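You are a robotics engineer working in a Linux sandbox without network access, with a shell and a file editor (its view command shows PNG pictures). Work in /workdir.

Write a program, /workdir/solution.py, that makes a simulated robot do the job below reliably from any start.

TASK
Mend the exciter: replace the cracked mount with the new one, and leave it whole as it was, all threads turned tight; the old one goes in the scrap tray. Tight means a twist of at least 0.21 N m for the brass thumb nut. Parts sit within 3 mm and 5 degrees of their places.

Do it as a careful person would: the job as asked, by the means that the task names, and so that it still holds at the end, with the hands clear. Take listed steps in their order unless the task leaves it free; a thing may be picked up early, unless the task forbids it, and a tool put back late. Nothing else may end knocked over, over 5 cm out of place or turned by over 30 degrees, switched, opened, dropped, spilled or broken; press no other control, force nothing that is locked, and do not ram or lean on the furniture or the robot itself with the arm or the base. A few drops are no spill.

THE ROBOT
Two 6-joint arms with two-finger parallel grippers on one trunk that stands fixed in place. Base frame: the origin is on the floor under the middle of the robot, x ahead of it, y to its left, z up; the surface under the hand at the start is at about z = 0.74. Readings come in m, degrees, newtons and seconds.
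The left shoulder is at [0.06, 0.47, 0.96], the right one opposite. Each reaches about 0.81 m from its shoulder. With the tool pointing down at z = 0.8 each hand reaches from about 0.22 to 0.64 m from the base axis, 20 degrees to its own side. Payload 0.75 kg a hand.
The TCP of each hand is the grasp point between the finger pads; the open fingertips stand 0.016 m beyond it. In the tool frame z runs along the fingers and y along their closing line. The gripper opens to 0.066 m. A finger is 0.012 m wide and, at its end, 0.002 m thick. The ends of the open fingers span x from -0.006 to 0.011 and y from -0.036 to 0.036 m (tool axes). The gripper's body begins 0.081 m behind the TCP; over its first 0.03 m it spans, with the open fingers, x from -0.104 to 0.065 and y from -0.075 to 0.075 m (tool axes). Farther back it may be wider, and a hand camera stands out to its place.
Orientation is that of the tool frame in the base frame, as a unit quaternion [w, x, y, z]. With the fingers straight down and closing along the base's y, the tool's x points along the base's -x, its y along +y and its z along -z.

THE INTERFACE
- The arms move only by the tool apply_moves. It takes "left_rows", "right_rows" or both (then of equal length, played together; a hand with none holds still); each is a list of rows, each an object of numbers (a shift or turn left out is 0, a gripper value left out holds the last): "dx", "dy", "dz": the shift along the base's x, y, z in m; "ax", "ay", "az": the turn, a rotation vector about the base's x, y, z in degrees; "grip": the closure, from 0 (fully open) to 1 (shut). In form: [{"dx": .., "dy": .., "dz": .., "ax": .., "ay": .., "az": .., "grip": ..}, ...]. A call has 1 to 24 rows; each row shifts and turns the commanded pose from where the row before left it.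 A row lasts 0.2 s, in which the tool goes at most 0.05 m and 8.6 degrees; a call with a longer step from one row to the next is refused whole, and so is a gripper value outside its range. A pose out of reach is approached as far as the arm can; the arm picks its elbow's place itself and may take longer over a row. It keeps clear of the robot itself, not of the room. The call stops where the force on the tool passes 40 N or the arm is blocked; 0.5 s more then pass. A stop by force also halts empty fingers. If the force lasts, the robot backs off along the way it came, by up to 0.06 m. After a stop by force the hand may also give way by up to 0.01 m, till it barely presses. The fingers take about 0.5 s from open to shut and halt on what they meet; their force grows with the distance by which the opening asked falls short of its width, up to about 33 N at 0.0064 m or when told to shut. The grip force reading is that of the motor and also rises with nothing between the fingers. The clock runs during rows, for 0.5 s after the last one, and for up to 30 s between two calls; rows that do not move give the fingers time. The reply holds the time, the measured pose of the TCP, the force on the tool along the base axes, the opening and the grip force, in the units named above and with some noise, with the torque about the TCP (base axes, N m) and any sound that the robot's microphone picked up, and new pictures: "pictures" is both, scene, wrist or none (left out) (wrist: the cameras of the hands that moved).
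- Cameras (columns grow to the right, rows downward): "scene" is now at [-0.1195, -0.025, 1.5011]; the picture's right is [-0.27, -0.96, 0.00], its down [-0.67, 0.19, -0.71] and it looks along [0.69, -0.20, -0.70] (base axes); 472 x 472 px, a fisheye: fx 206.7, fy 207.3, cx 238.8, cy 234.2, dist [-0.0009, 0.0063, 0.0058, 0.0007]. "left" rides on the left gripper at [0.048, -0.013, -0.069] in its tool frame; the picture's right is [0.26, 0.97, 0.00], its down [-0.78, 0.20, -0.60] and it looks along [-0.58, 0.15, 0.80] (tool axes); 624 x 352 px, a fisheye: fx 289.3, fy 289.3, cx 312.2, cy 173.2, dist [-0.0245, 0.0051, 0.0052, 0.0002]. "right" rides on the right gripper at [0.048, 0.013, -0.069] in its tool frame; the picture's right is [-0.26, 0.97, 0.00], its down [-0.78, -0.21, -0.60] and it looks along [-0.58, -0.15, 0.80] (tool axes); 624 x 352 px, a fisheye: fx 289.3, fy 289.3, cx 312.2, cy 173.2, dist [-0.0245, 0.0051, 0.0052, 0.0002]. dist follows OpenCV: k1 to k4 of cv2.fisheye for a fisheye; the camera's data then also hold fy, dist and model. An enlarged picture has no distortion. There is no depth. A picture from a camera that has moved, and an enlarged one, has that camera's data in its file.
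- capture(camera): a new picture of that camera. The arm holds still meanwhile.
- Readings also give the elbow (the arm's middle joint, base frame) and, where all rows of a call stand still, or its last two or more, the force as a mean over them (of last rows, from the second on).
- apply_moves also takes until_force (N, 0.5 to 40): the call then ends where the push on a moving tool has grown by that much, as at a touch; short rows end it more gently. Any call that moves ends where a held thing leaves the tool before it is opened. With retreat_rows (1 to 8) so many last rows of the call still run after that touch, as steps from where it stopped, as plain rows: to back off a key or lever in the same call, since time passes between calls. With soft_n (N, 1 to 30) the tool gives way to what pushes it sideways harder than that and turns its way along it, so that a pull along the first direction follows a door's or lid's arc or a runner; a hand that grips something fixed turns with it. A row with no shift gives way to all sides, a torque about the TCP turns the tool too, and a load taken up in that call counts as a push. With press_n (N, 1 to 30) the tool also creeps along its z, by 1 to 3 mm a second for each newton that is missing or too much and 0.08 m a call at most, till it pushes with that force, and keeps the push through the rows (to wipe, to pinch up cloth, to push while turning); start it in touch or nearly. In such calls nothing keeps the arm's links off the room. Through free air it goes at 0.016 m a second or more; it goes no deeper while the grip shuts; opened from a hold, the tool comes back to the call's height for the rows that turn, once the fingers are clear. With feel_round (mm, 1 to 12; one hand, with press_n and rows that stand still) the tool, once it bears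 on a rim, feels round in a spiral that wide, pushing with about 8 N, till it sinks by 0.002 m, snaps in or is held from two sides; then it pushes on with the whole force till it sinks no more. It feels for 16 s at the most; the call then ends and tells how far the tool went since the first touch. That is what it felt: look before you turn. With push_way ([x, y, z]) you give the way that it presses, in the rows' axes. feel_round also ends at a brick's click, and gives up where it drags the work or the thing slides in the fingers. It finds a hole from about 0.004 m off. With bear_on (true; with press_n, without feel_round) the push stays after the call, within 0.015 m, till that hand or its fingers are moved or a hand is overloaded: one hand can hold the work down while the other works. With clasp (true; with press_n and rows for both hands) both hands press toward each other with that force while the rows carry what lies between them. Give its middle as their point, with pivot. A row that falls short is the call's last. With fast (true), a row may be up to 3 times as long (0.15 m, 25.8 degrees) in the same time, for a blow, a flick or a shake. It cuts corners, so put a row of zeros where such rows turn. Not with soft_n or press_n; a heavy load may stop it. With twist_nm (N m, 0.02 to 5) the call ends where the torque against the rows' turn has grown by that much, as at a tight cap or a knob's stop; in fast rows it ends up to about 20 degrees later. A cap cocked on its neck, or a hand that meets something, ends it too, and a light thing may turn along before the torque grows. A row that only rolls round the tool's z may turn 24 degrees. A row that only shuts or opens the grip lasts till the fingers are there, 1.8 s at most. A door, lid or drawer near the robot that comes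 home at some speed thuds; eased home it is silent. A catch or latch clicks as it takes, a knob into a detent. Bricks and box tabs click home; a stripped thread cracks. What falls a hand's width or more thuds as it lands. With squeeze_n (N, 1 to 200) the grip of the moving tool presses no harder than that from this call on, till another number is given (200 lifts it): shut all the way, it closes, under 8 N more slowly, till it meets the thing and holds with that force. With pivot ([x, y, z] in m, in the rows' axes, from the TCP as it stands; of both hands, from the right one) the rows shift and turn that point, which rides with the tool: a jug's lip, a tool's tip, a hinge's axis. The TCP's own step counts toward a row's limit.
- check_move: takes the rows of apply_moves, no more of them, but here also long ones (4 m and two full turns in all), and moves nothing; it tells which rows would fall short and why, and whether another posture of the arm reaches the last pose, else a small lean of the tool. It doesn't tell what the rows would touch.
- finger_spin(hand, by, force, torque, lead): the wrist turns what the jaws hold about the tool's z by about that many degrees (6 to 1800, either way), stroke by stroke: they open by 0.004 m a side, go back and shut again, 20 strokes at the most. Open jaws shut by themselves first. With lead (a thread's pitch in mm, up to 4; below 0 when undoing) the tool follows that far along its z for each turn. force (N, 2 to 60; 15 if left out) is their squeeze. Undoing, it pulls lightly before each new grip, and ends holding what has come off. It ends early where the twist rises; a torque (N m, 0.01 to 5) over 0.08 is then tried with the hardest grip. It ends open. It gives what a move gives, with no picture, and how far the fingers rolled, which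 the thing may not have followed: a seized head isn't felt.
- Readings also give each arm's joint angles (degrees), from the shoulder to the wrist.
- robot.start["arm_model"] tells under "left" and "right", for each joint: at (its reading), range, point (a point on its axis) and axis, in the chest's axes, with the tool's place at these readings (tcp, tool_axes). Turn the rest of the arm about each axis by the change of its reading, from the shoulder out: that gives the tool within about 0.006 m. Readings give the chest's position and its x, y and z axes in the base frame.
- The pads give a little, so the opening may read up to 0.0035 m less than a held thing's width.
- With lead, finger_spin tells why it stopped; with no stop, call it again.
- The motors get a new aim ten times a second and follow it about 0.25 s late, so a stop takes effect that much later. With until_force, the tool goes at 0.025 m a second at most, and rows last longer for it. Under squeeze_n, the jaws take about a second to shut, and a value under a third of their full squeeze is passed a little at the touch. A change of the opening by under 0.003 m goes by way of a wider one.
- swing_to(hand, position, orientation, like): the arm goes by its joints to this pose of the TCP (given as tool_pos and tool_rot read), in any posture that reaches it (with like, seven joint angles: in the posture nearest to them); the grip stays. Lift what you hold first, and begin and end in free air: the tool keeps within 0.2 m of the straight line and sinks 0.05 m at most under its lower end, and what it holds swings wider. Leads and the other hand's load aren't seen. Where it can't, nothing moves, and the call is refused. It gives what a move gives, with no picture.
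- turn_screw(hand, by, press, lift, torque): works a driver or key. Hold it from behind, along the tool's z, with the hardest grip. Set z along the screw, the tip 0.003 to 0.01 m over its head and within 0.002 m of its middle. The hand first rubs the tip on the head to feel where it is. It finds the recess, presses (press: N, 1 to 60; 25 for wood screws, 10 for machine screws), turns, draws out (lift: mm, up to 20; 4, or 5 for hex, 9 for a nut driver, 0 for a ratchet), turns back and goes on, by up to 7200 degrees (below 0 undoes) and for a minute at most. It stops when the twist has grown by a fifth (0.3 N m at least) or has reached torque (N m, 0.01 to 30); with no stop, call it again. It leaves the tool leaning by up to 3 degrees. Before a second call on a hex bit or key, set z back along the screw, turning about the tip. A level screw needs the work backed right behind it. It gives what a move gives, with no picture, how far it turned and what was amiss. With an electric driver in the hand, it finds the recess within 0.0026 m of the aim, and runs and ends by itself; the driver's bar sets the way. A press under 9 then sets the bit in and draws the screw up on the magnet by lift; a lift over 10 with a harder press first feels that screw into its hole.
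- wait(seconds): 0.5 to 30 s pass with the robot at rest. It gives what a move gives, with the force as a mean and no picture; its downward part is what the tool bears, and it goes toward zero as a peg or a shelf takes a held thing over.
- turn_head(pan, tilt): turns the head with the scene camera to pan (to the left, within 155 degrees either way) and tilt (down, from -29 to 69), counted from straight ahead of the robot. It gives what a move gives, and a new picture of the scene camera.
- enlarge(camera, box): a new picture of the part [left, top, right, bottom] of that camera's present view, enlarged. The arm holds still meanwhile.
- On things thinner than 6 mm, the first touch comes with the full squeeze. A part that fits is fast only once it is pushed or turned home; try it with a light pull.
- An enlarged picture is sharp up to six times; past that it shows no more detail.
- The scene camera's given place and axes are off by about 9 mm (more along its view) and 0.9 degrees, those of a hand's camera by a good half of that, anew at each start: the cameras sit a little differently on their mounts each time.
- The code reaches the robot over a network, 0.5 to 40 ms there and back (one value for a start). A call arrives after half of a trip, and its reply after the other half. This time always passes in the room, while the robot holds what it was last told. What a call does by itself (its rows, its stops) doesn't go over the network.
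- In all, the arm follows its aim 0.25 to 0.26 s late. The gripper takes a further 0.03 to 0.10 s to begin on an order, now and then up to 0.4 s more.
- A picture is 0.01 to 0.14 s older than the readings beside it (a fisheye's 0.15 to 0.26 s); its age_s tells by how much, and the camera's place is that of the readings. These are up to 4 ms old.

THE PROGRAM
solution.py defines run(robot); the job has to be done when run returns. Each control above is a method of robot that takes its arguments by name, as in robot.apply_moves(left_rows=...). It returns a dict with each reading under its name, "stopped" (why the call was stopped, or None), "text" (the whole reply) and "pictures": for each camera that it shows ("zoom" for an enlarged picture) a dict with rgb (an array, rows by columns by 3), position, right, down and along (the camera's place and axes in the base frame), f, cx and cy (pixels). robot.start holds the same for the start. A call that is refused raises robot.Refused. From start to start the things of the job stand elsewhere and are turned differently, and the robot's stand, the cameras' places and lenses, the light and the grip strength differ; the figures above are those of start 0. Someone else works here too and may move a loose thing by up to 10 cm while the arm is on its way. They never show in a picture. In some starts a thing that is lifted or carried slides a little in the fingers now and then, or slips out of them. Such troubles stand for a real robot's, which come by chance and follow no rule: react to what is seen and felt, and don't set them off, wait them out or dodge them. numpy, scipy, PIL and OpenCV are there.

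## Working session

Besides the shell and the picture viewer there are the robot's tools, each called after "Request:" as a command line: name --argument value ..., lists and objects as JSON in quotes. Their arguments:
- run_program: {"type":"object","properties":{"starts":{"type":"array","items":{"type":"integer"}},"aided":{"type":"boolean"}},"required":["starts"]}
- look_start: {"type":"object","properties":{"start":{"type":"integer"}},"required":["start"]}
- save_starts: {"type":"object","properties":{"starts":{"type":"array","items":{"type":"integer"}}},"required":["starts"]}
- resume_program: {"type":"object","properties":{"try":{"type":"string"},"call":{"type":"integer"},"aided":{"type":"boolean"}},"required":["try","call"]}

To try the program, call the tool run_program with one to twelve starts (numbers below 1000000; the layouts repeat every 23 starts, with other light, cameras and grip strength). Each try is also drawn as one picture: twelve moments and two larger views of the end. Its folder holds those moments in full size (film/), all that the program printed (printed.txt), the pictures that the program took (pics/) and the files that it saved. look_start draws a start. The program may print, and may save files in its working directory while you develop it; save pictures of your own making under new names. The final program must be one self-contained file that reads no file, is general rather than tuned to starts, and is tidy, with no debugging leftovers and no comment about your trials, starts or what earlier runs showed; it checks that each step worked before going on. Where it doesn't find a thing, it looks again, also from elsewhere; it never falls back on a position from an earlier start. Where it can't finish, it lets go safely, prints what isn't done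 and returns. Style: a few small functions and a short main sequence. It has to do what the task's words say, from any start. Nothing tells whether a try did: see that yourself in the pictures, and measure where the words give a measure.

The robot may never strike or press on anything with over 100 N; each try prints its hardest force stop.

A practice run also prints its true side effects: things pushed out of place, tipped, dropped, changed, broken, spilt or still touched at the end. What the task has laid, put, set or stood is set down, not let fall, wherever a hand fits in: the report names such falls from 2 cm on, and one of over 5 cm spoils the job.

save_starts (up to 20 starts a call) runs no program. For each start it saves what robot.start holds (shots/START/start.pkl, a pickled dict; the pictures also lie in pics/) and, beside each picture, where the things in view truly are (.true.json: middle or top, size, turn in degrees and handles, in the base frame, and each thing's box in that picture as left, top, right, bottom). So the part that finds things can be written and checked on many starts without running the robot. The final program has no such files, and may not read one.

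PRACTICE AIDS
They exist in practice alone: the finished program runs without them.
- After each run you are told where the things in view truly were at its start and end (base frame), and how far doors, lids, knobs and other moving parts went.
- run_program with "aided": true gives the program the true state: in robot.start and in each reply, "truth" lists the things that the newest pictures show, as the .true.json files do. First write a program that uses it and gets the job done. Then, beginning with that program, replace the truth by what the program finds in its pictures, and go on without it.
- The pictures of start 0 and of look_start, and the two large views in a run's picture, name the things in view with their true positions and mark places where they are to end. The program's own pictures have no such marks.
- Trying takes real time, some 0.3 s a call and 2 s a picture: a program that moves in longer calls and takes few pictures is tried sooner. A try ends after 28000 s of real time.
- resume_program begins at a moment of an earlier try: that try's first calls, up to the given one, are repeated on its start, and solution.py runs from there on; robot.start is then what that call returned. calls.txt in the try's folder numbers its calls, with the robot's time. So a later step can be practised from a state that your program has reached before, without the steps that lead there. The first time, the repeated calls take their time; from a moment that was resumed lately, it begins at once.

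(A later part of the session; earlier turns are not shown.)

```bash
cd /workdir/dev; cat p5_scene.py p6_plan.py
```

```text
# ---------------------------------------------------------------- what lies where

BOARD_TOP = 0.752
FLAT = np.array([0.003, 0.003, 0.0003, 0.05, 0.05, 1])
HELD = np.array([0.002, 0.002, 0.002, 3, 3, 1])
UPRIGHT = np.array([0.0004, 0.0004, 0.002, 0.3, 0.3, 0.1])
LOOSE = np.array([0.004, 0.004, 0.004, 6, 6, 3])
CLEAR = 0.11


def grid(centre, reach, step):
    xs, ys = (np.arange(-r, r + 1e-6, step) for r in reach)
    return np.array([(centre[0] + x, centre[1] + y, 0) for x in xs for y in ys])


def attitudes(part):
    """The ways in which a thing may have come to rest on the level z = 0."""
    if part.kind not in ROUND:
        return [pose(axes=turn([0, 0, heading])) for heading in range(-90, 90, 6)]
    tilts = [(0, 0), *[(25, heading) for heading in range(0, 360, 90)]]
    tilts += [(90, heading) for heading in range(0, 360 if part.kind == "nut" else 180, 30)]
    tilts += [(180, 0)] * (part.kind == "nut")
    frames = [pose(axes=turn([0, 0, heading]) @ turn([0, tilt, 0])) for tilt, heading in tilts]
    return [landed(part, frame, np.zeros(3)) for frame in frames]


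def landed(part, frame, point):
    """The frame, shifted so that the part rests on a point."""
    middle = carry(frame, [0, 0, ROUND.get(part.kind, 0) / 2])
    return pose(point - [*middle[:2], part.corners(frame)[:, 2].min()]) @ frame


def blueness(view, points):
    pixels = view.project(carry(inv(view.pose), points))
    return -np.median(view.sample(view.lab, pixels[None])[..., 2])


def side_blueness(view, mount):
    facing = heading_of(view.pose[:3, 3] - mount.frame()[:3, 3])
    side = [turn([0, 0, facing + a]) @ [0.018, 0, z] for a in range(-50, 51, 10) for z in (0.004, 0.008, 0.012)]
    return blueness(view, mount.frame()[:3, 3] + np.array(side))


def levelled(frame, height):
    return pose([*frame[:2, 3], height], turn([0, 0, heading_of(frame[:3, 0])]))


class Scene:
    """The two hands and the things on the bench, in the frame that the exciter's bed had at the start."""

    def __init__(self, robot):
        self.robot, self.head, self.wide = robot, pose((0, 0, -BOARD_TOP)), None
        self.hands = [Hand(robot, side, self.head) for side in STUDS]
        self.board, self.bed = Part("board", pose()), Part("bed", pose())
        self.platform = Part("platform", pose((0, 0, SEATS["platform"])), self.bed)
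        self.mounts, self.bushes, self.nuts = (
            [Part(f"{side} {kind}", pose((0, y, SEATS[kind])), self.bed) for side, y in STUDS.items()]
            for kind in ("mount", "bush", "nut"))
        self.studs, self.tray, self.spare = Part("studs", pose(), self.bed), Part("tray", None), Part("new mount", None)
        self.parts = [self.board, self.bed, self.studs, self.platform, *self.mounts, *self.bushes, *self.nuts]
        self.missing, self.cracked = {}, None

    def lose(self, part, view=None):
        """Note that a part has to be sought, first in this picture. Gives the trouble to raise."""
        self.missing[part] = view
        return Trouble(f"the {part.name} is not where it was")

    def on_bed(self, point):
        return carry(self.bed.frame(), point)

    def studs_for(self, part):
        return [0] if part is self.platform else STUDS.values() if part.kind in ROUND else []

    def stud_under(self, part):
        """Where across the bed a part sits on the studs, or None."""
        *across, height = carry(inv(self.bed.frame()), part.frame()[:3, 3])
        seats = [y for y in self.studs_for(part) if norm(np.subtract(across, [0, y])) < 0.012]
        return seats[0] if seats and height < STUD_TOP - 0.002 else None

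    def others(self, *parts):
        return [p for p in self.parts if p not in parts and p.on not in parts]

    def group(self, part, *unsure):
        """The shapes of a part and of what it carries, with their places on it."""
        riders = [(SHAPES[p.kind], p.place) for p in self.parts if p.on is part and p not in unsure]
        return [(SHAPES[part.kind], pose()), *riders]

    def held(self, hand):
        return next((part for part in self.parts if part.on is hand), None)

    def hands_for(self, part):
        return [part.on] if isinstance(part.on, Hand) else self.hands

    def nearest(self, point):
        """The hand to use at a point: a busy one, or else the nearer one."""
        return min(self.hands, key=lambda hand: (not self.held(hand), hand.distance(point)))

    def ground(self, points, part):
        """The points, set down on whatever lies under them."""
        points = points * [1, 1, 0]
        heights, under = np.full(len(points), -0.012), self.others(part, self.studs)
        for level in (0, 0.004, *SEATS.values()):
            heights[np.min([p.distance(points + [0, 0, level - 0.001]) for p in under], 0) < 0] = level
        return points + heights[:, None] * [0, 0, 1]

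    def travel(self, hand, goal):
        """Go to a pose over the top of everything."""
        part = self.held(hand)
        floor = CLEAR + (TIP[2] if part is None else hand.frame()[2, 3] - part.frame()[2, 3])
        if hand.frame()[2, 3] < floor - 0.01:
            hand.lift(floor - hand.frame()[2, 3])
        hand.sync()
        if goal[2, 3] < floor - 0.005:
            hand.move(raised(goal, floor - goal[2, 3]))
        hand.move(goal)

    def clear(self, busy=None):
        """Move the empty hands, but for a busy one, out of the way and out of the head's view."""
        for hand in self.hands:
            side = np.sign(STUDS[hand.side])
            rest = hand.base @ tool_at([0.3, 0.4 * side, 1.0], -10 * side, 0)
            if hand is not busy and not self.held(hand) and norm(offset(rest, hand.frame())[:3]) > 0.03:
                hand.lift(max(0.03, 0.15 - hand.frame()[2, 3]))
                hand.move(rest, pace=0.04)

    def look(self, hand, *unsure, pushed=False):
        """A picture from a hand, placed by the things whose places are known. The bed may have been pushed."""
        view, unsure = hand.picture(), [p for p in self.parts if p in unsure or isinstance(p.on, Hand)]
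        if pushed:
            self.locate(view, self.bed, FLAT, *unsure)
        return hand.register(view, [p.thing() for p in self.others(*unsure)], [p.thing() for p in unsure])

    def look_down(self, hand, point, *unsure):
        """A picture of a point from high above it, or from as near as the hand reaches."""
        bearing = hand.bearing(point)
        reach = np.clip(hand.distance(point) - 0.08, 0.3, 0.54)
        self.travel(hand, tool_at(hand.shoulder() * [1, 1, 0] + turn([0, 0, bearing]) @ [reach, 0, 0.16], bearing, 10))
        return self.look(hand, *unsure)

    def use(self, hand):
        """Make room for a hand, which gets its bearings when it is first used."""
        self.clear(hand)
        if hand.camera is None:
            hand.calibrate()
            for x, y in ((0, 0), (0, 0.08), (0, -0.08), (-0.06, 0), (0.06, 0)):
                if self.look_down(hand, self.on_bed([x, y, 0])).share > 0.5:
                    return hand
            raise Trouble(f"the {hand.side} hand's camera does not show the exciter")
        return hand

    def locate(self, view, part, spread=None, *unsure):
        """Bring a part's place up to date from a picture. False if it does not show there."""
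        if spread is None:
            spread = HELD if isinstance(part.on, Hand) else FLAT if tilt_of(part.frame()) < 5 else LOOSE
        screens = [*view.screens, *[p.thing() for p in [*self.others(part), *unsure]]]
        if part is self.bed and len(view.contour([part.thing()], screens)[0]) < 70:
            note('  bed hidden')  # DBG
            return True
        for width in (1, 2.5):
            frame, _, share = view.fit(self.group(part, *unsure), part.frame(), spread * width, screens)
            note('  locate', part.name, offset(frame, part.frame()) * MM, '->', frame[:3, 3] * 1e3, share)  # DBG
            if share > (0.35 if part.faint else 0.45 if part is self.bed or isinstance(part.on, Hand) else 0.57):
                part.set(frame, part.on)
                part.faint &= share < 0.65
                return True
        return False

    def watch(self, hand, *parts):
        """Look with a hand's camera and make sure that these parts are about where they were."""
        view = self.look(hand, *[part for part in parts if part is not self.bed])
        for part in parts:
            if not self.locate(view, part):
                shot(self, view, 'lost')  # DBG
                raise self.lose(part, view)
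        shot(self, view, parts[-1].kind)  # DBG
        return view

    def zoom(self, centre, reach):
        """An enlarged picture of a patch of the bench from the head."""
        corners = [(centre[0] + x, centre[1] + y, z) for x in (-reach[0], reach[0]) for y in (-reach[1], reach[1])
                   for z in (0, 0.05)]
        pixels = self.wide.project(carry(inv(self.head @ self.wide.pose), corners))
        pixels = pixels.clip(0, np.array(self.wide.rgb.shape[1::-1]) - 1).astype(int)
        picture = self.robot.enlarge(camera="scene", box=[*pixels.min(0).tolist(), *pixels.max(0).tolist()])
        view = View(picture["pictures"]["zoom"])
        view.pose = self.head @ view.pose
        return view

    def survey(self, centre, reach, *unsure):
        """An enlarged picture, placed by the things whose places are known."""
        view = self.zoom(centre, reach)
        frame, _, share = view.fit([p.thing() for p in self.others(*unsure)], pose(), [0.002] * 3 + [0.2] * 3)
        if share > 0.5:
            view.pose = inv(frame) @ view.pose
        return view

    def find_exciter(self):
        """Find the exciter on its board, and count all places from its bed."""
        self.clear()
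        for pan in (0, 25, -25):
            self.wide = View(self.robot.turn_head(pan=pan, tilt=50)["pictures"]["scene"])
            centre = turn([0, 0, pan]) @ [0.52, 0, 0]
            view = self.zoom(centre, (0.2, 0.48))
            field, places = view.unexplained([], 2), grid(centre, (0.2, 0.4), 0.007)
            frames = [pose(centre, turn([0, 0, heading])) for heading in range(-90, 90, 10)]
            frame = max((view.scan(field, self.group(self.bed), f, places) for f in frames), key=first)[1]
            frame, _, share = view.fit([p.thing() for p in self.parts], frame, [0.008, 0.008, 0.01, 1, 1, 4])
            note('exciter', frame[:3, 3] * 1e3, share)  # DBG
            if share > 0.6:
                eye = view.pose[:3, 3]
                level = pose(eye, turn(np.degrees(np.cross(frame[:3, 2], [0, 0, 1])))) @ pose(-eye) @ frame
                for hand in self.hands:
                    hand.base = inv(level) @ self.head
                self.head = inv(frame) @ self.head
                return
        self.wide = None
        raise Trouble("the exciter is not to be seen")

    def seek(self, view, part, centre, reach):
        """The match for a part that explains most edges in a patch of a picture: its share of edges and its frame."""
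        known = [p.thing() for p in self.others(part)] + view.screens
        field = view.unexplained(known, view.focal[0] * 0.002 / norm(view.pose[:3, 3] - centre))
        stacked = [(0, y, z) for y in self.studs_for(part) for z in np.arange(SEATS["mount"], STUD_TOP + 0.002, 0.003)]
        places = np.vstack([self.ground(grid(centre, reach, 0.003), part), *map(self.on_bed, stacked)])
        places, matches = places[(np.abs(places - centre)[:, :2] < np.add(reach, 0.002)).all(1)], []
        guesses = [view.scan(field, self.group(part), pose(centre) @ frame, places) for frame in attitudes(part)]
        for score, guess in sorted(guesses, key=first)[-5:]:
            frame, _, share = view.fit(self.group(part), guess, LOOSE, known)
            if not 8 < tilt_of(frame) < 172:
                low = part.corners(frame).mean(0) * [1, 1, 0]
                level = self.ground(low[None], part)[0]
                flat = levelled(frame, frame[2, 3]) @ pose(axes=turn([180 * (tilt_of(frame) > 90), 0, 0]))
                if abs(part.corners(flat)[:, 2].min() - level[2]) < 0.005:
                    flat = landed(part, flat, np.r_[flat[:2, 3], level[2]])
                frame, _, share = view.fit(self.group(part), flat, FLAT, known)
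            note('  seek', part.name, score, share, frame[:3, 3] * 1e3, tilt_of(frame))  # DBG
            edges = len(view.contour([(solids, frame @ place) for solids, place in self.group(part)], known)[0])
            matches.append(((share - 0.45) * edges, min(share, 3 * score), frame))
        return max(matches, key=first)[1:]

    def way_up(self, view, part, frame):
        """A bush is the same at both ends. The new mount has its grey face on top."""
        if part.kind not in ("bush", "mount"):
            return frame
        ends = [frame, frame @ pose((0, 0, ROUND[part.kind]), turn([180, 0, 0]))]
        sight = view.pose[:3, 3] - frame[:3, 3]
        far, near = sorted(ends, key=lambda end: end[:3, 2] @ sight)
        if part is self.spare and near[:3, 2] @ sight > 0.25 * norm(sight):
            ring = [turn([0, 0, angle]) @ [0.011, 0, ROUND["mount"]] for angle in range(0, 360, 15)]
            note('  face', blueness(view, carry(near, ring)))  # DBG
            return far if blueness(view, carry(near, ring)) > 14 else near
        return min(ends, key=tilt_of)

    def views(self, part):
        """Pictures in which to seek a part: round its last place and all over the board, from the head and a hand."""
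        patches = [np.array([0, y, 0]) for y in (0.24, -0.24, 0)]
        if part.place is not None:
            patches.insert(0, part.frame()[:3, 3] * [1, 1, 0])
        if self.missing.get(part):
            yield self.missing[part], patches[0], (0.04, 0.04)
        self.clear()
        for centre in patches:
            yield self.survey(centre, (0.19, 0.17), part), centre, (0.17, 0.15)
        around = grid(patches[0], (0.05, 0.06), 0.1)
        for centre in [patches[0], *around, *grid((0.03, 0), (0.06, 0.24), 0.12)]:
            yield self.look_down(self.use(self.nearest(centre)), centre, part), centre, (0.08, 0.1)

    def find(self, part):
        """Seek a part until it shows. One that turns up where it was lost only shows faintly there."""
        for view, centre, reach in self.views(part):
            share, frame = self.seek(view, part, centre, reach)
            if share > 0.67:
                part.faint = part.place is not None and norm(offset(frame, part.frame())[:2]) < 0.008
                frame = self.way_up(view, part, frame)
                part.set(frame, None)
                if self.stud_under(part) is not None:
                    part.place, part.on = pose((0, self.stud_under(part), frame[2, 3])), self.bed
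                self.parts += [part] * (part not in self.parts)
                self.missing.pop(part, None)
                shot(self, view, 'found')  # DBG
                return
            shot(self, view, 'sought')  # DBG
        raise Trouble(f"the {part.name} is not to be seen")

    def check_bed(self):
        """See from the head whether the bed has been moved."""
        centre = self.on_bed([0, 0, 0])
        self.clear()
        share, frame = self.seek(self.survey(centre, (0.17, 0.24), self.bed), self.bed, centre, (0.11, 0.11))
        note('check_bed', share, offset(frame, self.bed.frame()) * MM)  # DBG
        if share > 0.6:
            self.bed.set(frame, None)

    def find_cracked(self):
        """Find the one of the two mounts whose rubber is not the sound blue, with the head or else with a hand."""
        middle = self.on_bed([0, 0, 0])
        self.clear()
        for hand in (None, self.nearest(middle)):
            view = self.look_down(self.use(hand), middle) if hand else self.survey(middle, (0.08, 0.14))
            blues = [side_blueness(view, mount) for mount in self.mounts]
            note('blue', np.array(blues)); shot(self, view, 'mounts')  # DBG
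            if np.ptp(blues) > 15:
                self.cracked = self.mounts[np.argmin(blues)]
                return
        raise Trouble("the cracked mount cannot be told from the sound one")


# ---------------------------------------------------------------- where to put things and how to hold them

GRIP_HEIGHT = {"nut": 0.005, "bush": 0.005, "mount": 0.013, "platform": 0.024}
WIDTH = {"nut": 0.03, "bush": 0.03, "mount": 0.04, "platform": 0.042}
ROOM = 0.014
LEANS, BANK = (-38, 44), 13
Plan = namedtuple("Plan", "cost hand lean take put", defaults=[None] * 4)


def grip_point(part, frame):
    """Where the fingertips go: on a part that has fallen over, just under its widest place."""
    if tilt_of(frame) < 45 or part.kind not in ROUND:
        return carry(frame, [0, 0, GRIP_HEIGHT[part.kind]])
    widest = carry(frame, [0, 0, 0.01 if part.kind == "nut" else ROUND[part.kind] / 2])
    return np.r_[widest[:2], max(widest[2] - 0.004, part.corners(frame)[:, 2].min() + 0.004)]


def hold_at(hand, part, point, heading, lean):
    """The tool's pose on a part. On the platform it banks round the motor toward the robot, to save reach."""
    bank = turn([0, 0, heading]) @ [BANK * np.sign(STUDS[hand.side]) * (part.kind == "platform"), 0, 0]
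    middle = point + [0, 0, 0.01]
    return pose(middle, turn(bank)) @ pose(-middle) @ tool_at(point, heading, lean)


def excess(value, limit, scale):
    return (np.maximum(value - limit, 0) / scale) ** 2


def stance(scene, hand, part, point, lean, headings):
    """The cost and the heading of the best hold at a point: in easy reach and clear of other things."""
    points, bearing, options = hand_points(WIDTH[part.kind] + ROOM), hand.bearing(point), []
    reach = 0.535 if part.kind == "platform" else 0.56
    for heading in headings or bearing + np.arange(-60, 61, 15):
        tool, swing = hold_at(hand, part, point, heading, lean), abs((heading - bearing + 180) % 360 - 180)
        _, bend, roll = hand.slopes(tool)
        cost = (swing / 45) ** 2 + excess(swing, 110, 3) + excess(25, bend, 4) + excess(roll, 80, 4)
        cost += excess(hand.stretch(raised(tool, max(0.03, CLEAR - point[2]))), reach, 0.007)
        cost += excess(carry(tool, [0, 0, -0.2])[0], 0.15, 0.02) + excess(hand.distance(point), 0.655, 0.005)
        if cost < 500:
            near = [p for p in scene.others(part) if p.distance(point[None])[0] < 0.25]
            cost += sum(excess(0.012, p.distance(carry(tool, points)).min(), 0.004) for p in near)
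        options.append((cost, heading))
    return min(options)


def holds(hand, part, start, end):
    """The ways to hold a part: the headings when taking and putting it, and by how much the lean has to change."""
    tilt = tilt_of(start)
    if part.kind == "platform":
        return [(*[[heading_of(frame[:3, 0]) - 90 * np.sign(STUDS[hand.side])] for frame in (start, end)], 0)]
    if tilt < 8:
        return [(None, None, 0)]
    return [([heading_of(way * start[:2, 2])] if tilt < 172 else None, None, way * tilt) for way in (1, -1)]


def plan(scene, part, start, end):
    """The best way for one hand to carry a part from one frame to another.

    A part that has fallen over is turned so far toward upright that it tips the rest of the way, or on to its side.
    """
    plans, spare = [Plan(1e9)], np.interp(tilt_of(start), [45, 90, 180], [0, 25, 100])
    points = grip_point(part, start), grip_point(part, raised(end, 0.007 * (spare > 10)))
    for hand in [hand for hand in scene.hands_for(part) if hand.distance(np.array(points)).max() < 0.7]:
        for takes, puts, change in holds(hand, part, start, end):
            for lean in np.linspace(*LEANS, 13) if change else range(10, 36, 5):
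                later = np.clip(lean + change, *LEANS)
                cost = excess(abs(lean + change - later), spare, 3) + (abs(lean - 18) + abs(later - 18)) / 10
                if cost > 50:
                    continue
                take = stance(scene, hand, part, points[0], lean, takes)
                put = stance(scene, hand, part, points[1], later, puts)
                if part.kind == "platform":
                    tools = [hold_at(hand, part, point, way[1], lean) for point, way in zip(points, (take, put))]
                    rise = hand.slopes(tools[1])[0] - hand.slopes(tools[0])[0]
                    cost += excess(rise, -1, 0.8) if end[2, 3] > SEATS["platform"] else excess(rise, 0, 1.6)
                plans.append(Plan(cost + take[0] + put[0], hand, lean, take[1], put[1]))
    return min(plans, key=first)


def free_places(scene, part, taken):
    """Grids of places with their cost: on the board, away from its front edge, and for a mount on the bare bed."""
    places, long = grid((0.03, 0), (0.11, 0.3), 0.01), part.kind == "platform"
    outline = [(x, y, 0) for x in (-0.026, 0.026) for y in np.linspace(-0.1, 0.1, 6)] if long else [(0, 0, 0)]
    room, obstacles = 0.035 if tilt_of(part.frame()) < 45 else 0.08, scene.others(part, scene.board) + taken
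    for heading in range(-75, 76, 15) if long else [0]:
        cost = 10 * norm(places - part.frame()[:3, 3], axis=1) + abs(heading) / 45 + excess(-0.03, places[:, 0], 0.015)
        for corner in outline:
            points = places + turn([0, 0, heading]) @ corner
            gaps = np.min([p.distance(points + [0, 0, 0.008]) for p in obstacles], 0) - (0 if long else 0.025)
            barred = (gaps < 0.008) | (scene.board.distance(points) > 0.012) | (scene.tray.distance(points) < 0.008)
            cost += excess(room, gaps, 0.02 if long else 0.015) + 100 * barred
        yield heading, places, cost
    if part.kind == "mount" and tilt_of(part.frame()) < 8 and scene.stud_under(scene.platform) is None:
        places = scene.on_bed(grid((-0.01, 0), (0.01, 0.02), 0.01) + [0, 0, SEATS["mount"]])
        yield 0, places, np.ones(len(places))


def reach_costs(scene, part, heading, places):
    """What places cost in reach: for either hand, for both, and close to either.

    The platform has to go along the arc that the hand sweeps with its shoulder at rest.
    """
    if part.kind == "platform":
        wrists = [(hand, [-0.045, 0.075 * np.sign(STUDS[hand.side]), 0]) for hand in scene.hands_for(part)]
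        return [((hand.distance(places + turn([0, 0, heading]) @ wrist) + 0.035
                  - hand.distance(scene.on_bed(wrist))) / 0.008) ** 2 for hand, wrist in wrists]
    distances = np.array([hand.distance(places) for hand in scene.hands_for(part)])
    far = [*excess(distances, 0.58, 0.02), excess(distances, 0.62, 0.02).sum(0)] if len(distances) > 1 else []
    return [*far, *excess(distances, 0.46, 0.02)]


def parking(scene, part, onward, taken=()):
    """A free place on the board from where a part can later be carried on to a frame."""
    options = []
    for heading, places, cost in free_places(scene, part, list(taken)):
        for total in cost + np.array(reach_costs(scene, part, heading, places)):
            if total.min() < 100:
                place = pose(places[total.argmin()], turn([0, 0, heading]))
                carries = plan(scene, part, part.frame(), place).cost + plan(scene, part, place, onward).cost
                options.append((cost[total.argmin()] + carries, place))
    cost, place = min(options, key=first, default=(1e9, None))
    if cost > 1000:
        raise Trouble(f"there is no place within reach for the {part.name}")
    note('SPOT', part.name, cost, place[:2, 3] * 1e3, heading_of(place[:2, 0]))  # DBG
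    return Part(part.name, place)
```

```bash
cd /workdir/dev; cat p7_work.py
```

```text
# ---------------------------------------------------------------- carrying

FIRM, GENTLE = 200, 9


def reach_for(scene, hand, part, goal):
    """Lower the open fingers round a part, to the pose that goal() gives once it has been seen from close by."""
    hand.grip(WIDTH[part.kind] + ROOM, squeeze_n=FIRM)
    above = 0.038 if part.kind == "platform" else 0.018 if tilt_of(part.frame()) < 45 else 0.032
    scene.travel(hand, raised(goal(), above) @ pose((0, 0, -0.03)))
    scene.watch(hand, part.on or part)
    hand.move(raised(goal(), above))
    scene.watch(hand, part.on or part)
    hand.settle(goal(), 0.002, 1)
    hand.move(goal(), pace=0.008)
    hand.settle(goal(), 0.0012, 0.002)
    st(hand, 'at')  # DBG


def grips(hand, part):
    return -0.008 < hand.gap - WIDTH[part.kind] < 0.003


def squeeze_for(scene, part):
    """A small part binds on its stud unless the fingers let it find its own way."""
    return GENTLE if part.kind in ROUND and scene.stud_under(part) is not None else FIRM


def take(scene, part, end):
    """Pick a part up so that it can be put at a frame. Gives the plan for that."""
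    way = plan(scene, part, part.frame(), end)
    note('PLAN', part.name, end[:3, 3] * 1e3, way.cost, way.hand and way.hand.side, *way[2:])  # DBG
    if way.cost > 500:
        raise Trouble(f"the {part.name} is out of reach")
    hand = scene.use(way.hand)
    reach_for(scene, hand, part, lambda: hold_at(hand, part, grip_point(part, part.frame()), way.take, way.lean))
    hand.play([0, hand.order, hand.order], squeeze_n=squeeze_for(scene, part))
    st(hand, 'shut')  # DBG
    if not grips(hand, part):
        raise scene.lose(part)
    part.set(part.frame(), hand)
    part.gripped, hand.load = part.place, LOAD.copy() if part.kind == "platform" else None
    hand.move(raised(hand.frame(), CLEAR - part.frame()[2, 3]), pace=0.012)
    hand.play([hand.order], squeeze_n=FIRM)
    st(hand, 'lifted')  # DBG
    scene.watch(hand, part)
    if part.frame()[2, 3] < STUD_TOP + 0.004:
        raise Trouble(f"the {part.name} does not come up")
    return way


def holding(part, frame, heading):
    """The tool's pose that holds a part at a frame.

    A round part is turned to suit the hand's heading, and is left aslant where the hand cannot lean far enough.
    """
    tool = inv(part.place)
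    if part.kind == "platform":
        return frame @ tool
    upright = pose(axes=turn([0, 0, 90 - heading_of(tool[:3, 1])]))
    lean = heading_of((upright @ tool)[[2, 0], 2] * [-1, 1])
    aslant = pose(axes=turn([0, 0, heading]) @ turn([0, lean - np.clip(lean, *LEANS), 0])) @ upright
    return landed(part, aslant, frame[:3, 3]) @ tool


def let_go(hand, part):
    hand.load = None
    hand.relax()
    hand.grip(WIDTH[part.kind] + ROOM, squeeze_n=FIRM)
    hand.move(raised(hand.frame(), 0.045 if part.kind == "platform" else 0.035), pace=0.01)


def put(scene, part, place, heading):
    """Set the part in the hand down at a place on the board or in the tray."""
    hand = part.on
    if place.on:
        scene.travel(hand, raised(holding(part, place.frame(), heading), 0.06))
        scene.watch(hand, place.on, part)
        hand.move(raised(holding(part, place.frame(), heading), 0.02))
    else:
        scene.travel(hand, raised(holding(part, place.frame(), heading), 0.02))
    scene.watch(hand, part)
    hand.move(raised(holding(part, place.frame(), heading), -0.004), pace=0.006, touching=True)
    st(hand, 'down'); note('  part', offset(part.frame(), place.frame())[:3] * 1e3, tilt_of(part.frame()))  # DBG
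    if part.corners(part.frame())[:, 2].min() > place.frame()[2, 3] + 0.008:
        raise Trouble(f"the {part.name} does not come down")
    aslant = tilt_of(part.frame()) > 12
    part.set(levelled(part.frame(), place.frame()[2, 3]), None)
    let_go(hand, part)
    view = scene.look(hand, part)
    shot(scene, view, 'put')  # DBG
    if aslant or not scene.locate(view, part):
        scene.lose(part, view)
        scene.find(part)


def shift(scene, part, place):
    put(scene, part, place, take(scene, part, place.frame()).put)


def stand_up(scene, part, onward):
    """Put a part on its foot, if it is not; from its head that takes two goes."""
    for _ in range(6):
        if tilt_of(part.frame()) < 8:
            return
        shift(scene, part, parking(scene, part, onward))
    raise Trouble(f"the {part.name} does not stand up")


def bring(scene, part, end):
    """Where no hand can carry a part to a frame in one go, take it halfway first."""
    for _ in range(2):
        stand_up(scene, part, end)
        if plan(scene, part, part.frame(), end).cost < 25:
            return
        shift(scene, part, parking(scene, part, end))


def over_stud(scene, y, height=STUD_TOP):
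    return scene.bed.frame() @ pose((0, y, height))


def take_off(scene, part, y):
    """Lay a part of the exciter aside on the board, leaving room there for the platform."""
    if part.kind == "nut" and part.on is scene.bed:
        unscrew(scene, part)
    kept = [parking(scene, scene.platform, over_stud(scene, 0))] if part is not scene.platform else []
    shift(scene, part, parking(scene, part, over_stud(scene, y), kept))
    stand_up(scene, part, over_stud(scene, y))


def in_tray(scene, part):
    middle = part.corners(inv(scene.tray.frame()) @ part.frame()).mean(0)
    return (np.abs(middle) < [0.04, 0.05, 0.03]).all()


def scrap(scene):
    part, place = scene.cracked, Part("place", pose((0, 0, 0.004)), scene.tray)
    if tilt_of(part.frame()) < 8 or not in_tray(scene, part):
        bring(scene, part, place.frame())
        shift(scene, part, place)
    if not in_tray(scene, part):
        raise Trouble(f"the {part.name} is not in the tray")


def off_stud(scene, part, y, height):
    """How far a part is from a height on the stud at y."""
    where(scene, part.on, part, y)  # DBG
    return (inv(over_stud(scene, y, height)) @ part.frame())[:3, 3]


def slip_on(scene, part, y, heading):
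    """Get the part in the hand over the tip of the stud; the platform's ends go on one after the other.

    The platform hides the studs, so look from aside first. The hand sinks toward its shoulder, so aim a little beyond.
    """
    hand, long = part.on, part.kind == "platform"
    aim = turn([0, 0, hand.bearing(scene.on_bed([0, y, 0]))]) @ [0.0012, 0, 0]

    def goal(above):
        return pose(aim) @ holding(part, over_stud(scene, y, STUD_TOP + above), heading)

    aside = 0.5 * offset(hand.frame(), goal(0.022)) * long * [1, 1, 0, 1, 1, 1]
    for _ in range(8):
        scene.travel(hand, nudged(goal(0.022), aside))
        scene.watch(hand, scene.bed, part)
        if aside.any():
            hand.move(goal(0.022))
        hand.move(goal(0.006))
        scene.watch(hand, scene.bed, part)
        hand.settle(goal(0.004), 0.0008, 0.003)
        off_stud(scene, part, y, STUD_TOP)  # DBG
        for depth in (0, 0.005) if long else (0,):
            hand.feel(goal(-depth), long)
        scene.watch(hand, scene.bed, part)
        miss = off_stud(scene, part, y, STUD_TOP)
        highest = miss[2] + long * abs(part.frame()[2, 1] * STUDS["left"])
        if highest < -0.0025 and norm(miss[:2]) < 0.0045:
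            return
        aim = (aim - 0.6 * miss * [1, 1, 0]).clip(-0.002, 0.002)
    raise Trouble(f"the {part.name} does not go on")


def slide_down(scene, part, y, heading, height):
    """Lower the part in the hand along the stud to a height. Where it catches, feel for the way on."""
    hand = part.on
    hand.play([hand.order], squeeze_n=squeeze_for(scene, part))
    for _ in range(3):
        hand.move(holding(part, over_stud(scene, y, height - 0.004), heading), pace=0.006, touching=True)
        scene.watch(hand, scene.bed, part)
        left = off_stud(scene, part, y, height)[2]
        if left < 0.004:
            return
        hand.feel(holding(part, over_stud(scene, y, height + left), heading), part.kind == "platform")
    raise Trouble(f"the {part.name} does not go down")


def put_on(scene, part, y):
    """Put a part on the stud at y, or the platform on both."""
    seat = SEATS[part.kind] + THREAD * (part.kind == "nut")
    bring(scene, part, over_stud(scene, y))
    way = take(scene, part, over_stud(scene, y))
    slip_on(scene, part, y, way.put)
    for height in (UNDER_THREAD, seat) if part is scene.platform else (seat,):
        slide_down(scene, part, y, way.put, height)
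    part.place, part.on = pose((0, y, seat)), scene.bed
    let_go(way.hand, part)
    if abs(gauge(scene, way.hand, part) - seat) > 0.003:
        raise scene.lose(part)
    if part.kind != "nut":
        part.place = pose((0, y, seat))


def put_on_spare(scene):
    put_on(scene, scene.spare, list(STUDS.values())[scene.mounts.index(scene.cracked)])


def gauge(scene, hand, part):
    """Measure how high a part sits on its stud."""
    view, y = scene.look(hand, part, pushed=True), scene.stud_under(part)
    scene.locate(view, scene.bed, FLAT, part)
    if not scene.locate(view, part, UPRIGHT) or part.place[2, 3] < SEATS[part.kind] - 0.004:
        shot(scene, view, 'lost')  # DBG
        raise scene.lose(part, view)
    part.place = pose((0, y, part.place[2, 3]))
    note('  GAUGE', part.name, (part.place[2, 3] - SEATS[part.kind]) * 1e3); shot(scene, view, 'gauge')  # DBG
    return part.place[2, 3]


# ---------------------------------------------------------------- the thumb nuts

THREAD = 0.007
SEATING, TIGHT, AMPLE = 0.12, 0.26, 0.33


def nut_pose(scene, hand, nut, swing=0):
    """The hand on a nut, leaning no more than its reach asks."""
    point = over_stud(scene, scene.stud_under(nut), (SEATS["nut"] + nut.place[2, 3]) / 2 + 0.007)[:3, 3]
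    low, bearing = point * [1, 1, 0] + [0, 0, 0.07], hand.bearing(point)
    lean = next((lean for lean in range(35) if hand.stretch(tool_at(low, bearing, lean)) < 0.56 + lean / 1500), 35)
    return tool_at(point, bearing + swing, lean) @ pose((0.001, 0, 0))


def reach_nut(scene, nut):
    hand = scene.use(scene.nearest(nut.frame()[:3, 3]))
    reach_for(scene, hand, nut, lambda: nut_pose(scene, hand, nut))
    return hand


def wind(hand, goal):
    """Open the fingers and roll them round to a pose."""
    if not hand.synced:
        hand.grip(0.04)
        hand.sync()
    hand.play([0.04, hand.rolled(angles(inv(hand.frame()) @ goal)[2])])


def stroke(hand, goal, degrees, squeeze, pace=22, **stop):
    """Grip a nut and turn it, by pace degrees in a row. False if the turn was cut short."""
    start = goal @ pose(axes=turn([0, 0, -degrees / 2]))
    wind(hand, start)
    hand.settle(start, 0.002, 0.0025)
    turns = np.linspace(0, degrees, int(abs(degrees) / pace) + 2)[1:]
    done = hand.play([0, *map(hand.rolled, turns)], squeeze_n=squeeze, **stop)
    st(hand, '  stroke'); truth(hand)  # DBG
    return done


def spin(scene, hand, nut, way, **options):
    """Run a nut a turn and a half along its thread with a light grip, down or up. False if it has got nowhere."""
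    last, goal = nut.place[2, 3], nut_pose(scene, hand, nut)
    span = 100 if tilt_of(goal) > 164 else 72
    free = all(stroke(hand, goal, way * span, 11, **options) for _ in range(round(500 / span)))
    wind(hand, goal)
    return (last - gauge(scene, hand, nut)) * way > 0.0005 and free


def unscrew(scene, nut):
    hand = reach_nut(scene, nut)
    stroke(hand, nut_pose(scene, hand, nut), -50, FIRM, pace=8)
    for _ in range(14):
        near_end = nut.place[2, 3] > SEATS["nut"] + THREAD - 0.001
        if not spin(scene, hand, nut, -1) and near_end:
            return
    raise Trouble(f"the {nut.name} does not come undone")


def nip(scene, hand, nut):
    """Turn a nut on step by step with the hardest grip, the hand swinging round the stud. Gives the greatest twist.

    The fingers slip over the nut's corners, so the swing is long enough to meet a flat.
    """
    start, twist = nut_pose(scene, hand, nut, 20), 0
    wind(hand, start)
    hand.move(start)
    hand.settle(start, 0.0012, 0.002)
    hand.play([0, hand.order, hand.order], squeeze_n=FIRM)
    st(hand, '  gripped'); truth(hand)  # DBG
    for swing in range(15, -21, -5):
        if twist < AMPLE and grips(hand, nut):
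            hand.move(nut_pose(scene, hand, nut, swing), pace=0.008, touching=True)
            twist = max(twist, -hand.reading[:3, 2] @ hand.reply[f"{hand.side}_ft_torque"])
            st(hand, '  nipped %.2f' % (-hand.reading[:3, 2] @ hand.reply[f"{hand.side}_ft_torque"])); truth(hand)  # DBG
    note('NIP', twist)  # DBG
    hand.grip(WIDTH["nut"] + ROOM)
    return twist


def screw_on(scene, nut, y):
    """Put a nut on, run it down, slowly at the end, and nip it up until the twist is ample, or is twice enough."""
    if scene.stud_under(nut) != y:
        put_on(scene, nut, y)
    hand, twist = reach_nut(scene, nut), 0
    for _ in range(20):
        careful = dict(pace=8, twist_nm=SEATING) if nut.place[2, 3] < SEATS["nut"] + 0.003 else {}
        if spin(scene, hand, nut, 1, **careful) or nut.place[2, 3] > SEATS["nut"] + 0.0015:
            continue
        twist, before = nip(scene, hand, nut), twist
        if twist > AMPLE or min(twist, before) > TIGHT:
            let_go(hand, nut)
            gauge(scene, hand, nut)
            print(f"The {nut.name} is tight: {twist:.2f} N m.")
            return
    raise Trouble(f"the {nut.name} does not get tight")


# ---------------------------------------------------------------- the job

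def set_aside(scene, hand, part):
    """Set a part on the board the way it was gripped, as it may have twisted in the fingers, and have it sought."""
    hand.play([hand.order], squeeze_n=squeeze_for(scene, part))
    hand.lift(CLEAR + 0.02 - part.frame()[2, 3])
    if scene.stud_under(part) is not None:
        raise Trouble(f"the {part.name} does not come up")
    hand.play([hand.order], squeeze_n=FIRM)
    hand.sync()
    with suppress(Trouble):
        for other in [other for other in scene.missing if other is not part]:
            scene.find(other)
    part.place = part.gripped
    place = parking(scene, part, over_stud(scene, 0)).frame()
    goal = holding(part, place, plan(scene, part, part.frame(), place).put)
    hand.move(raised(goal, CLEAR + 0.02))
    hand.move(raised(goal, 0.02))
    hand.move(raised(goal, -0.004), pace=0.006, touching=True)
    st(hand, 'aside'); note('  part', offset(part.frame(), place)[:3] * 1e3, tilt_of(part.frame()))  # DBG
    part.set(place, None)
    let_go(hand, part)
    scene.lose(part, scene.look(hand, part))


def nearly_seated(scene, part):
    return scene.stud_under(part) is not None and part.frame()[2, 3] < SEATS[part.kind] + 0.012


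def release(scene):
    """Set down what is held, let go of all else and lift the hands."""
    for hand in scene.hands:
        part = scene.held(hand)
        if part and grips(hand, part) and not nearly_seated(scene, part):
            set_aside(scene, hand, part)
        elif part:
            part.set(part.frame(), None)
            scene.lose(part)
            hand.load = None
        if hand.frame()[2, 3] < CLEAR + 0.04:
            hand.grip(min(max(hand.gap + 0.01, 0.04), OPEN))
            hand.sync()
            hand.lift(CLEAR + 0.05 - hand.frame()[2, 3])


def give_up(scene):
    """Empty the hands, if need be by lowering what they hold on the spot, and take them away."""
    with suppress(Exception):
        release(scene)
    for hand in filter(scene.held, scene.hands):
        part = scene.held(hand)
        fall = part.frame()[2, 3] - scene.ground(part.frame()[None, :3, 3], part)[0, 2]
        with suppress(Exception):
            hand.sync()
            hand.move(raised(hand.frame(), -fall), pace=0.008, touching=True)
        with suppress(Exception):
            part.set(part.frame(), None)
            let_go(hand, part)
    with suppress(Exception):
        scene.clear()


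def recover(scene, failures):
    """Let go and seek what has been lost. A step that keeps failing may mean that the bed has been moved."""
    release(scene)
    if failures > 1 and scene.wide:
        scene.check_bed()
    for part in list(scene.missing):
        scene.find(part)


def attempt(scene, words, step, *things):
    """Do a step; where it fails, recover and try again."""
    for failures in range(10):
        try:
            if failures:
                recover(scene, failures)
            return step(scene, *things)
        except (Trouble, scene.robot.Refused) as error:
            print(f"Could not {words}: {error}.")
            note('TROUBLE', step.__name__, str(error))  # DBG
    raise Trouble(f"trying to {words} fails again and again")


def steps(scene):
    """The job, step by step: what each one is, its function and what it works on."""
    stacks = list(zip(STUDS.values(), scene.nuts, scene.bushes))
    job = [("find the exciter", Scene.find_exciter)]
    job += [(f"find the {part.name}", Scene.find, part) for part in (scene.tray, scene.spare)]
    job += [(f"take off the {part.name}", take_off, part, y) for y, *stack in stacks[::-1] for part in stack]
    job += [("take off the platform", take_off, scene.platform, 0),
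            ("find the cracked mount", Scene.find_cracked),
            ("put the cracked mount in the tray", scrap),
            ("put on the new mount", put_on_spare),
            ("put on the platform", put_on, scene.platform, 0)]
    for y, nut, bush in stacks:
        job += [(f"put on the {bush.name}", put_on, bush, y), (f"screw on the {nut.name}", screw_on, nut, y)]
    return job + [("take the hands away", Scene.clear)]


def run(robot):
    scene = Scene(robot)
    job = steps(scene)
    try:
        while job:
            attempt(scene, *job[0])
            job.pop(0)
        print("The exciter is mended and the cracked mount is in the tray.")
    except Exception as error:
        give_up(scene)
        print(f"Stopped: {error}. Not done: {'; '.join(map(first, job))}.")
```

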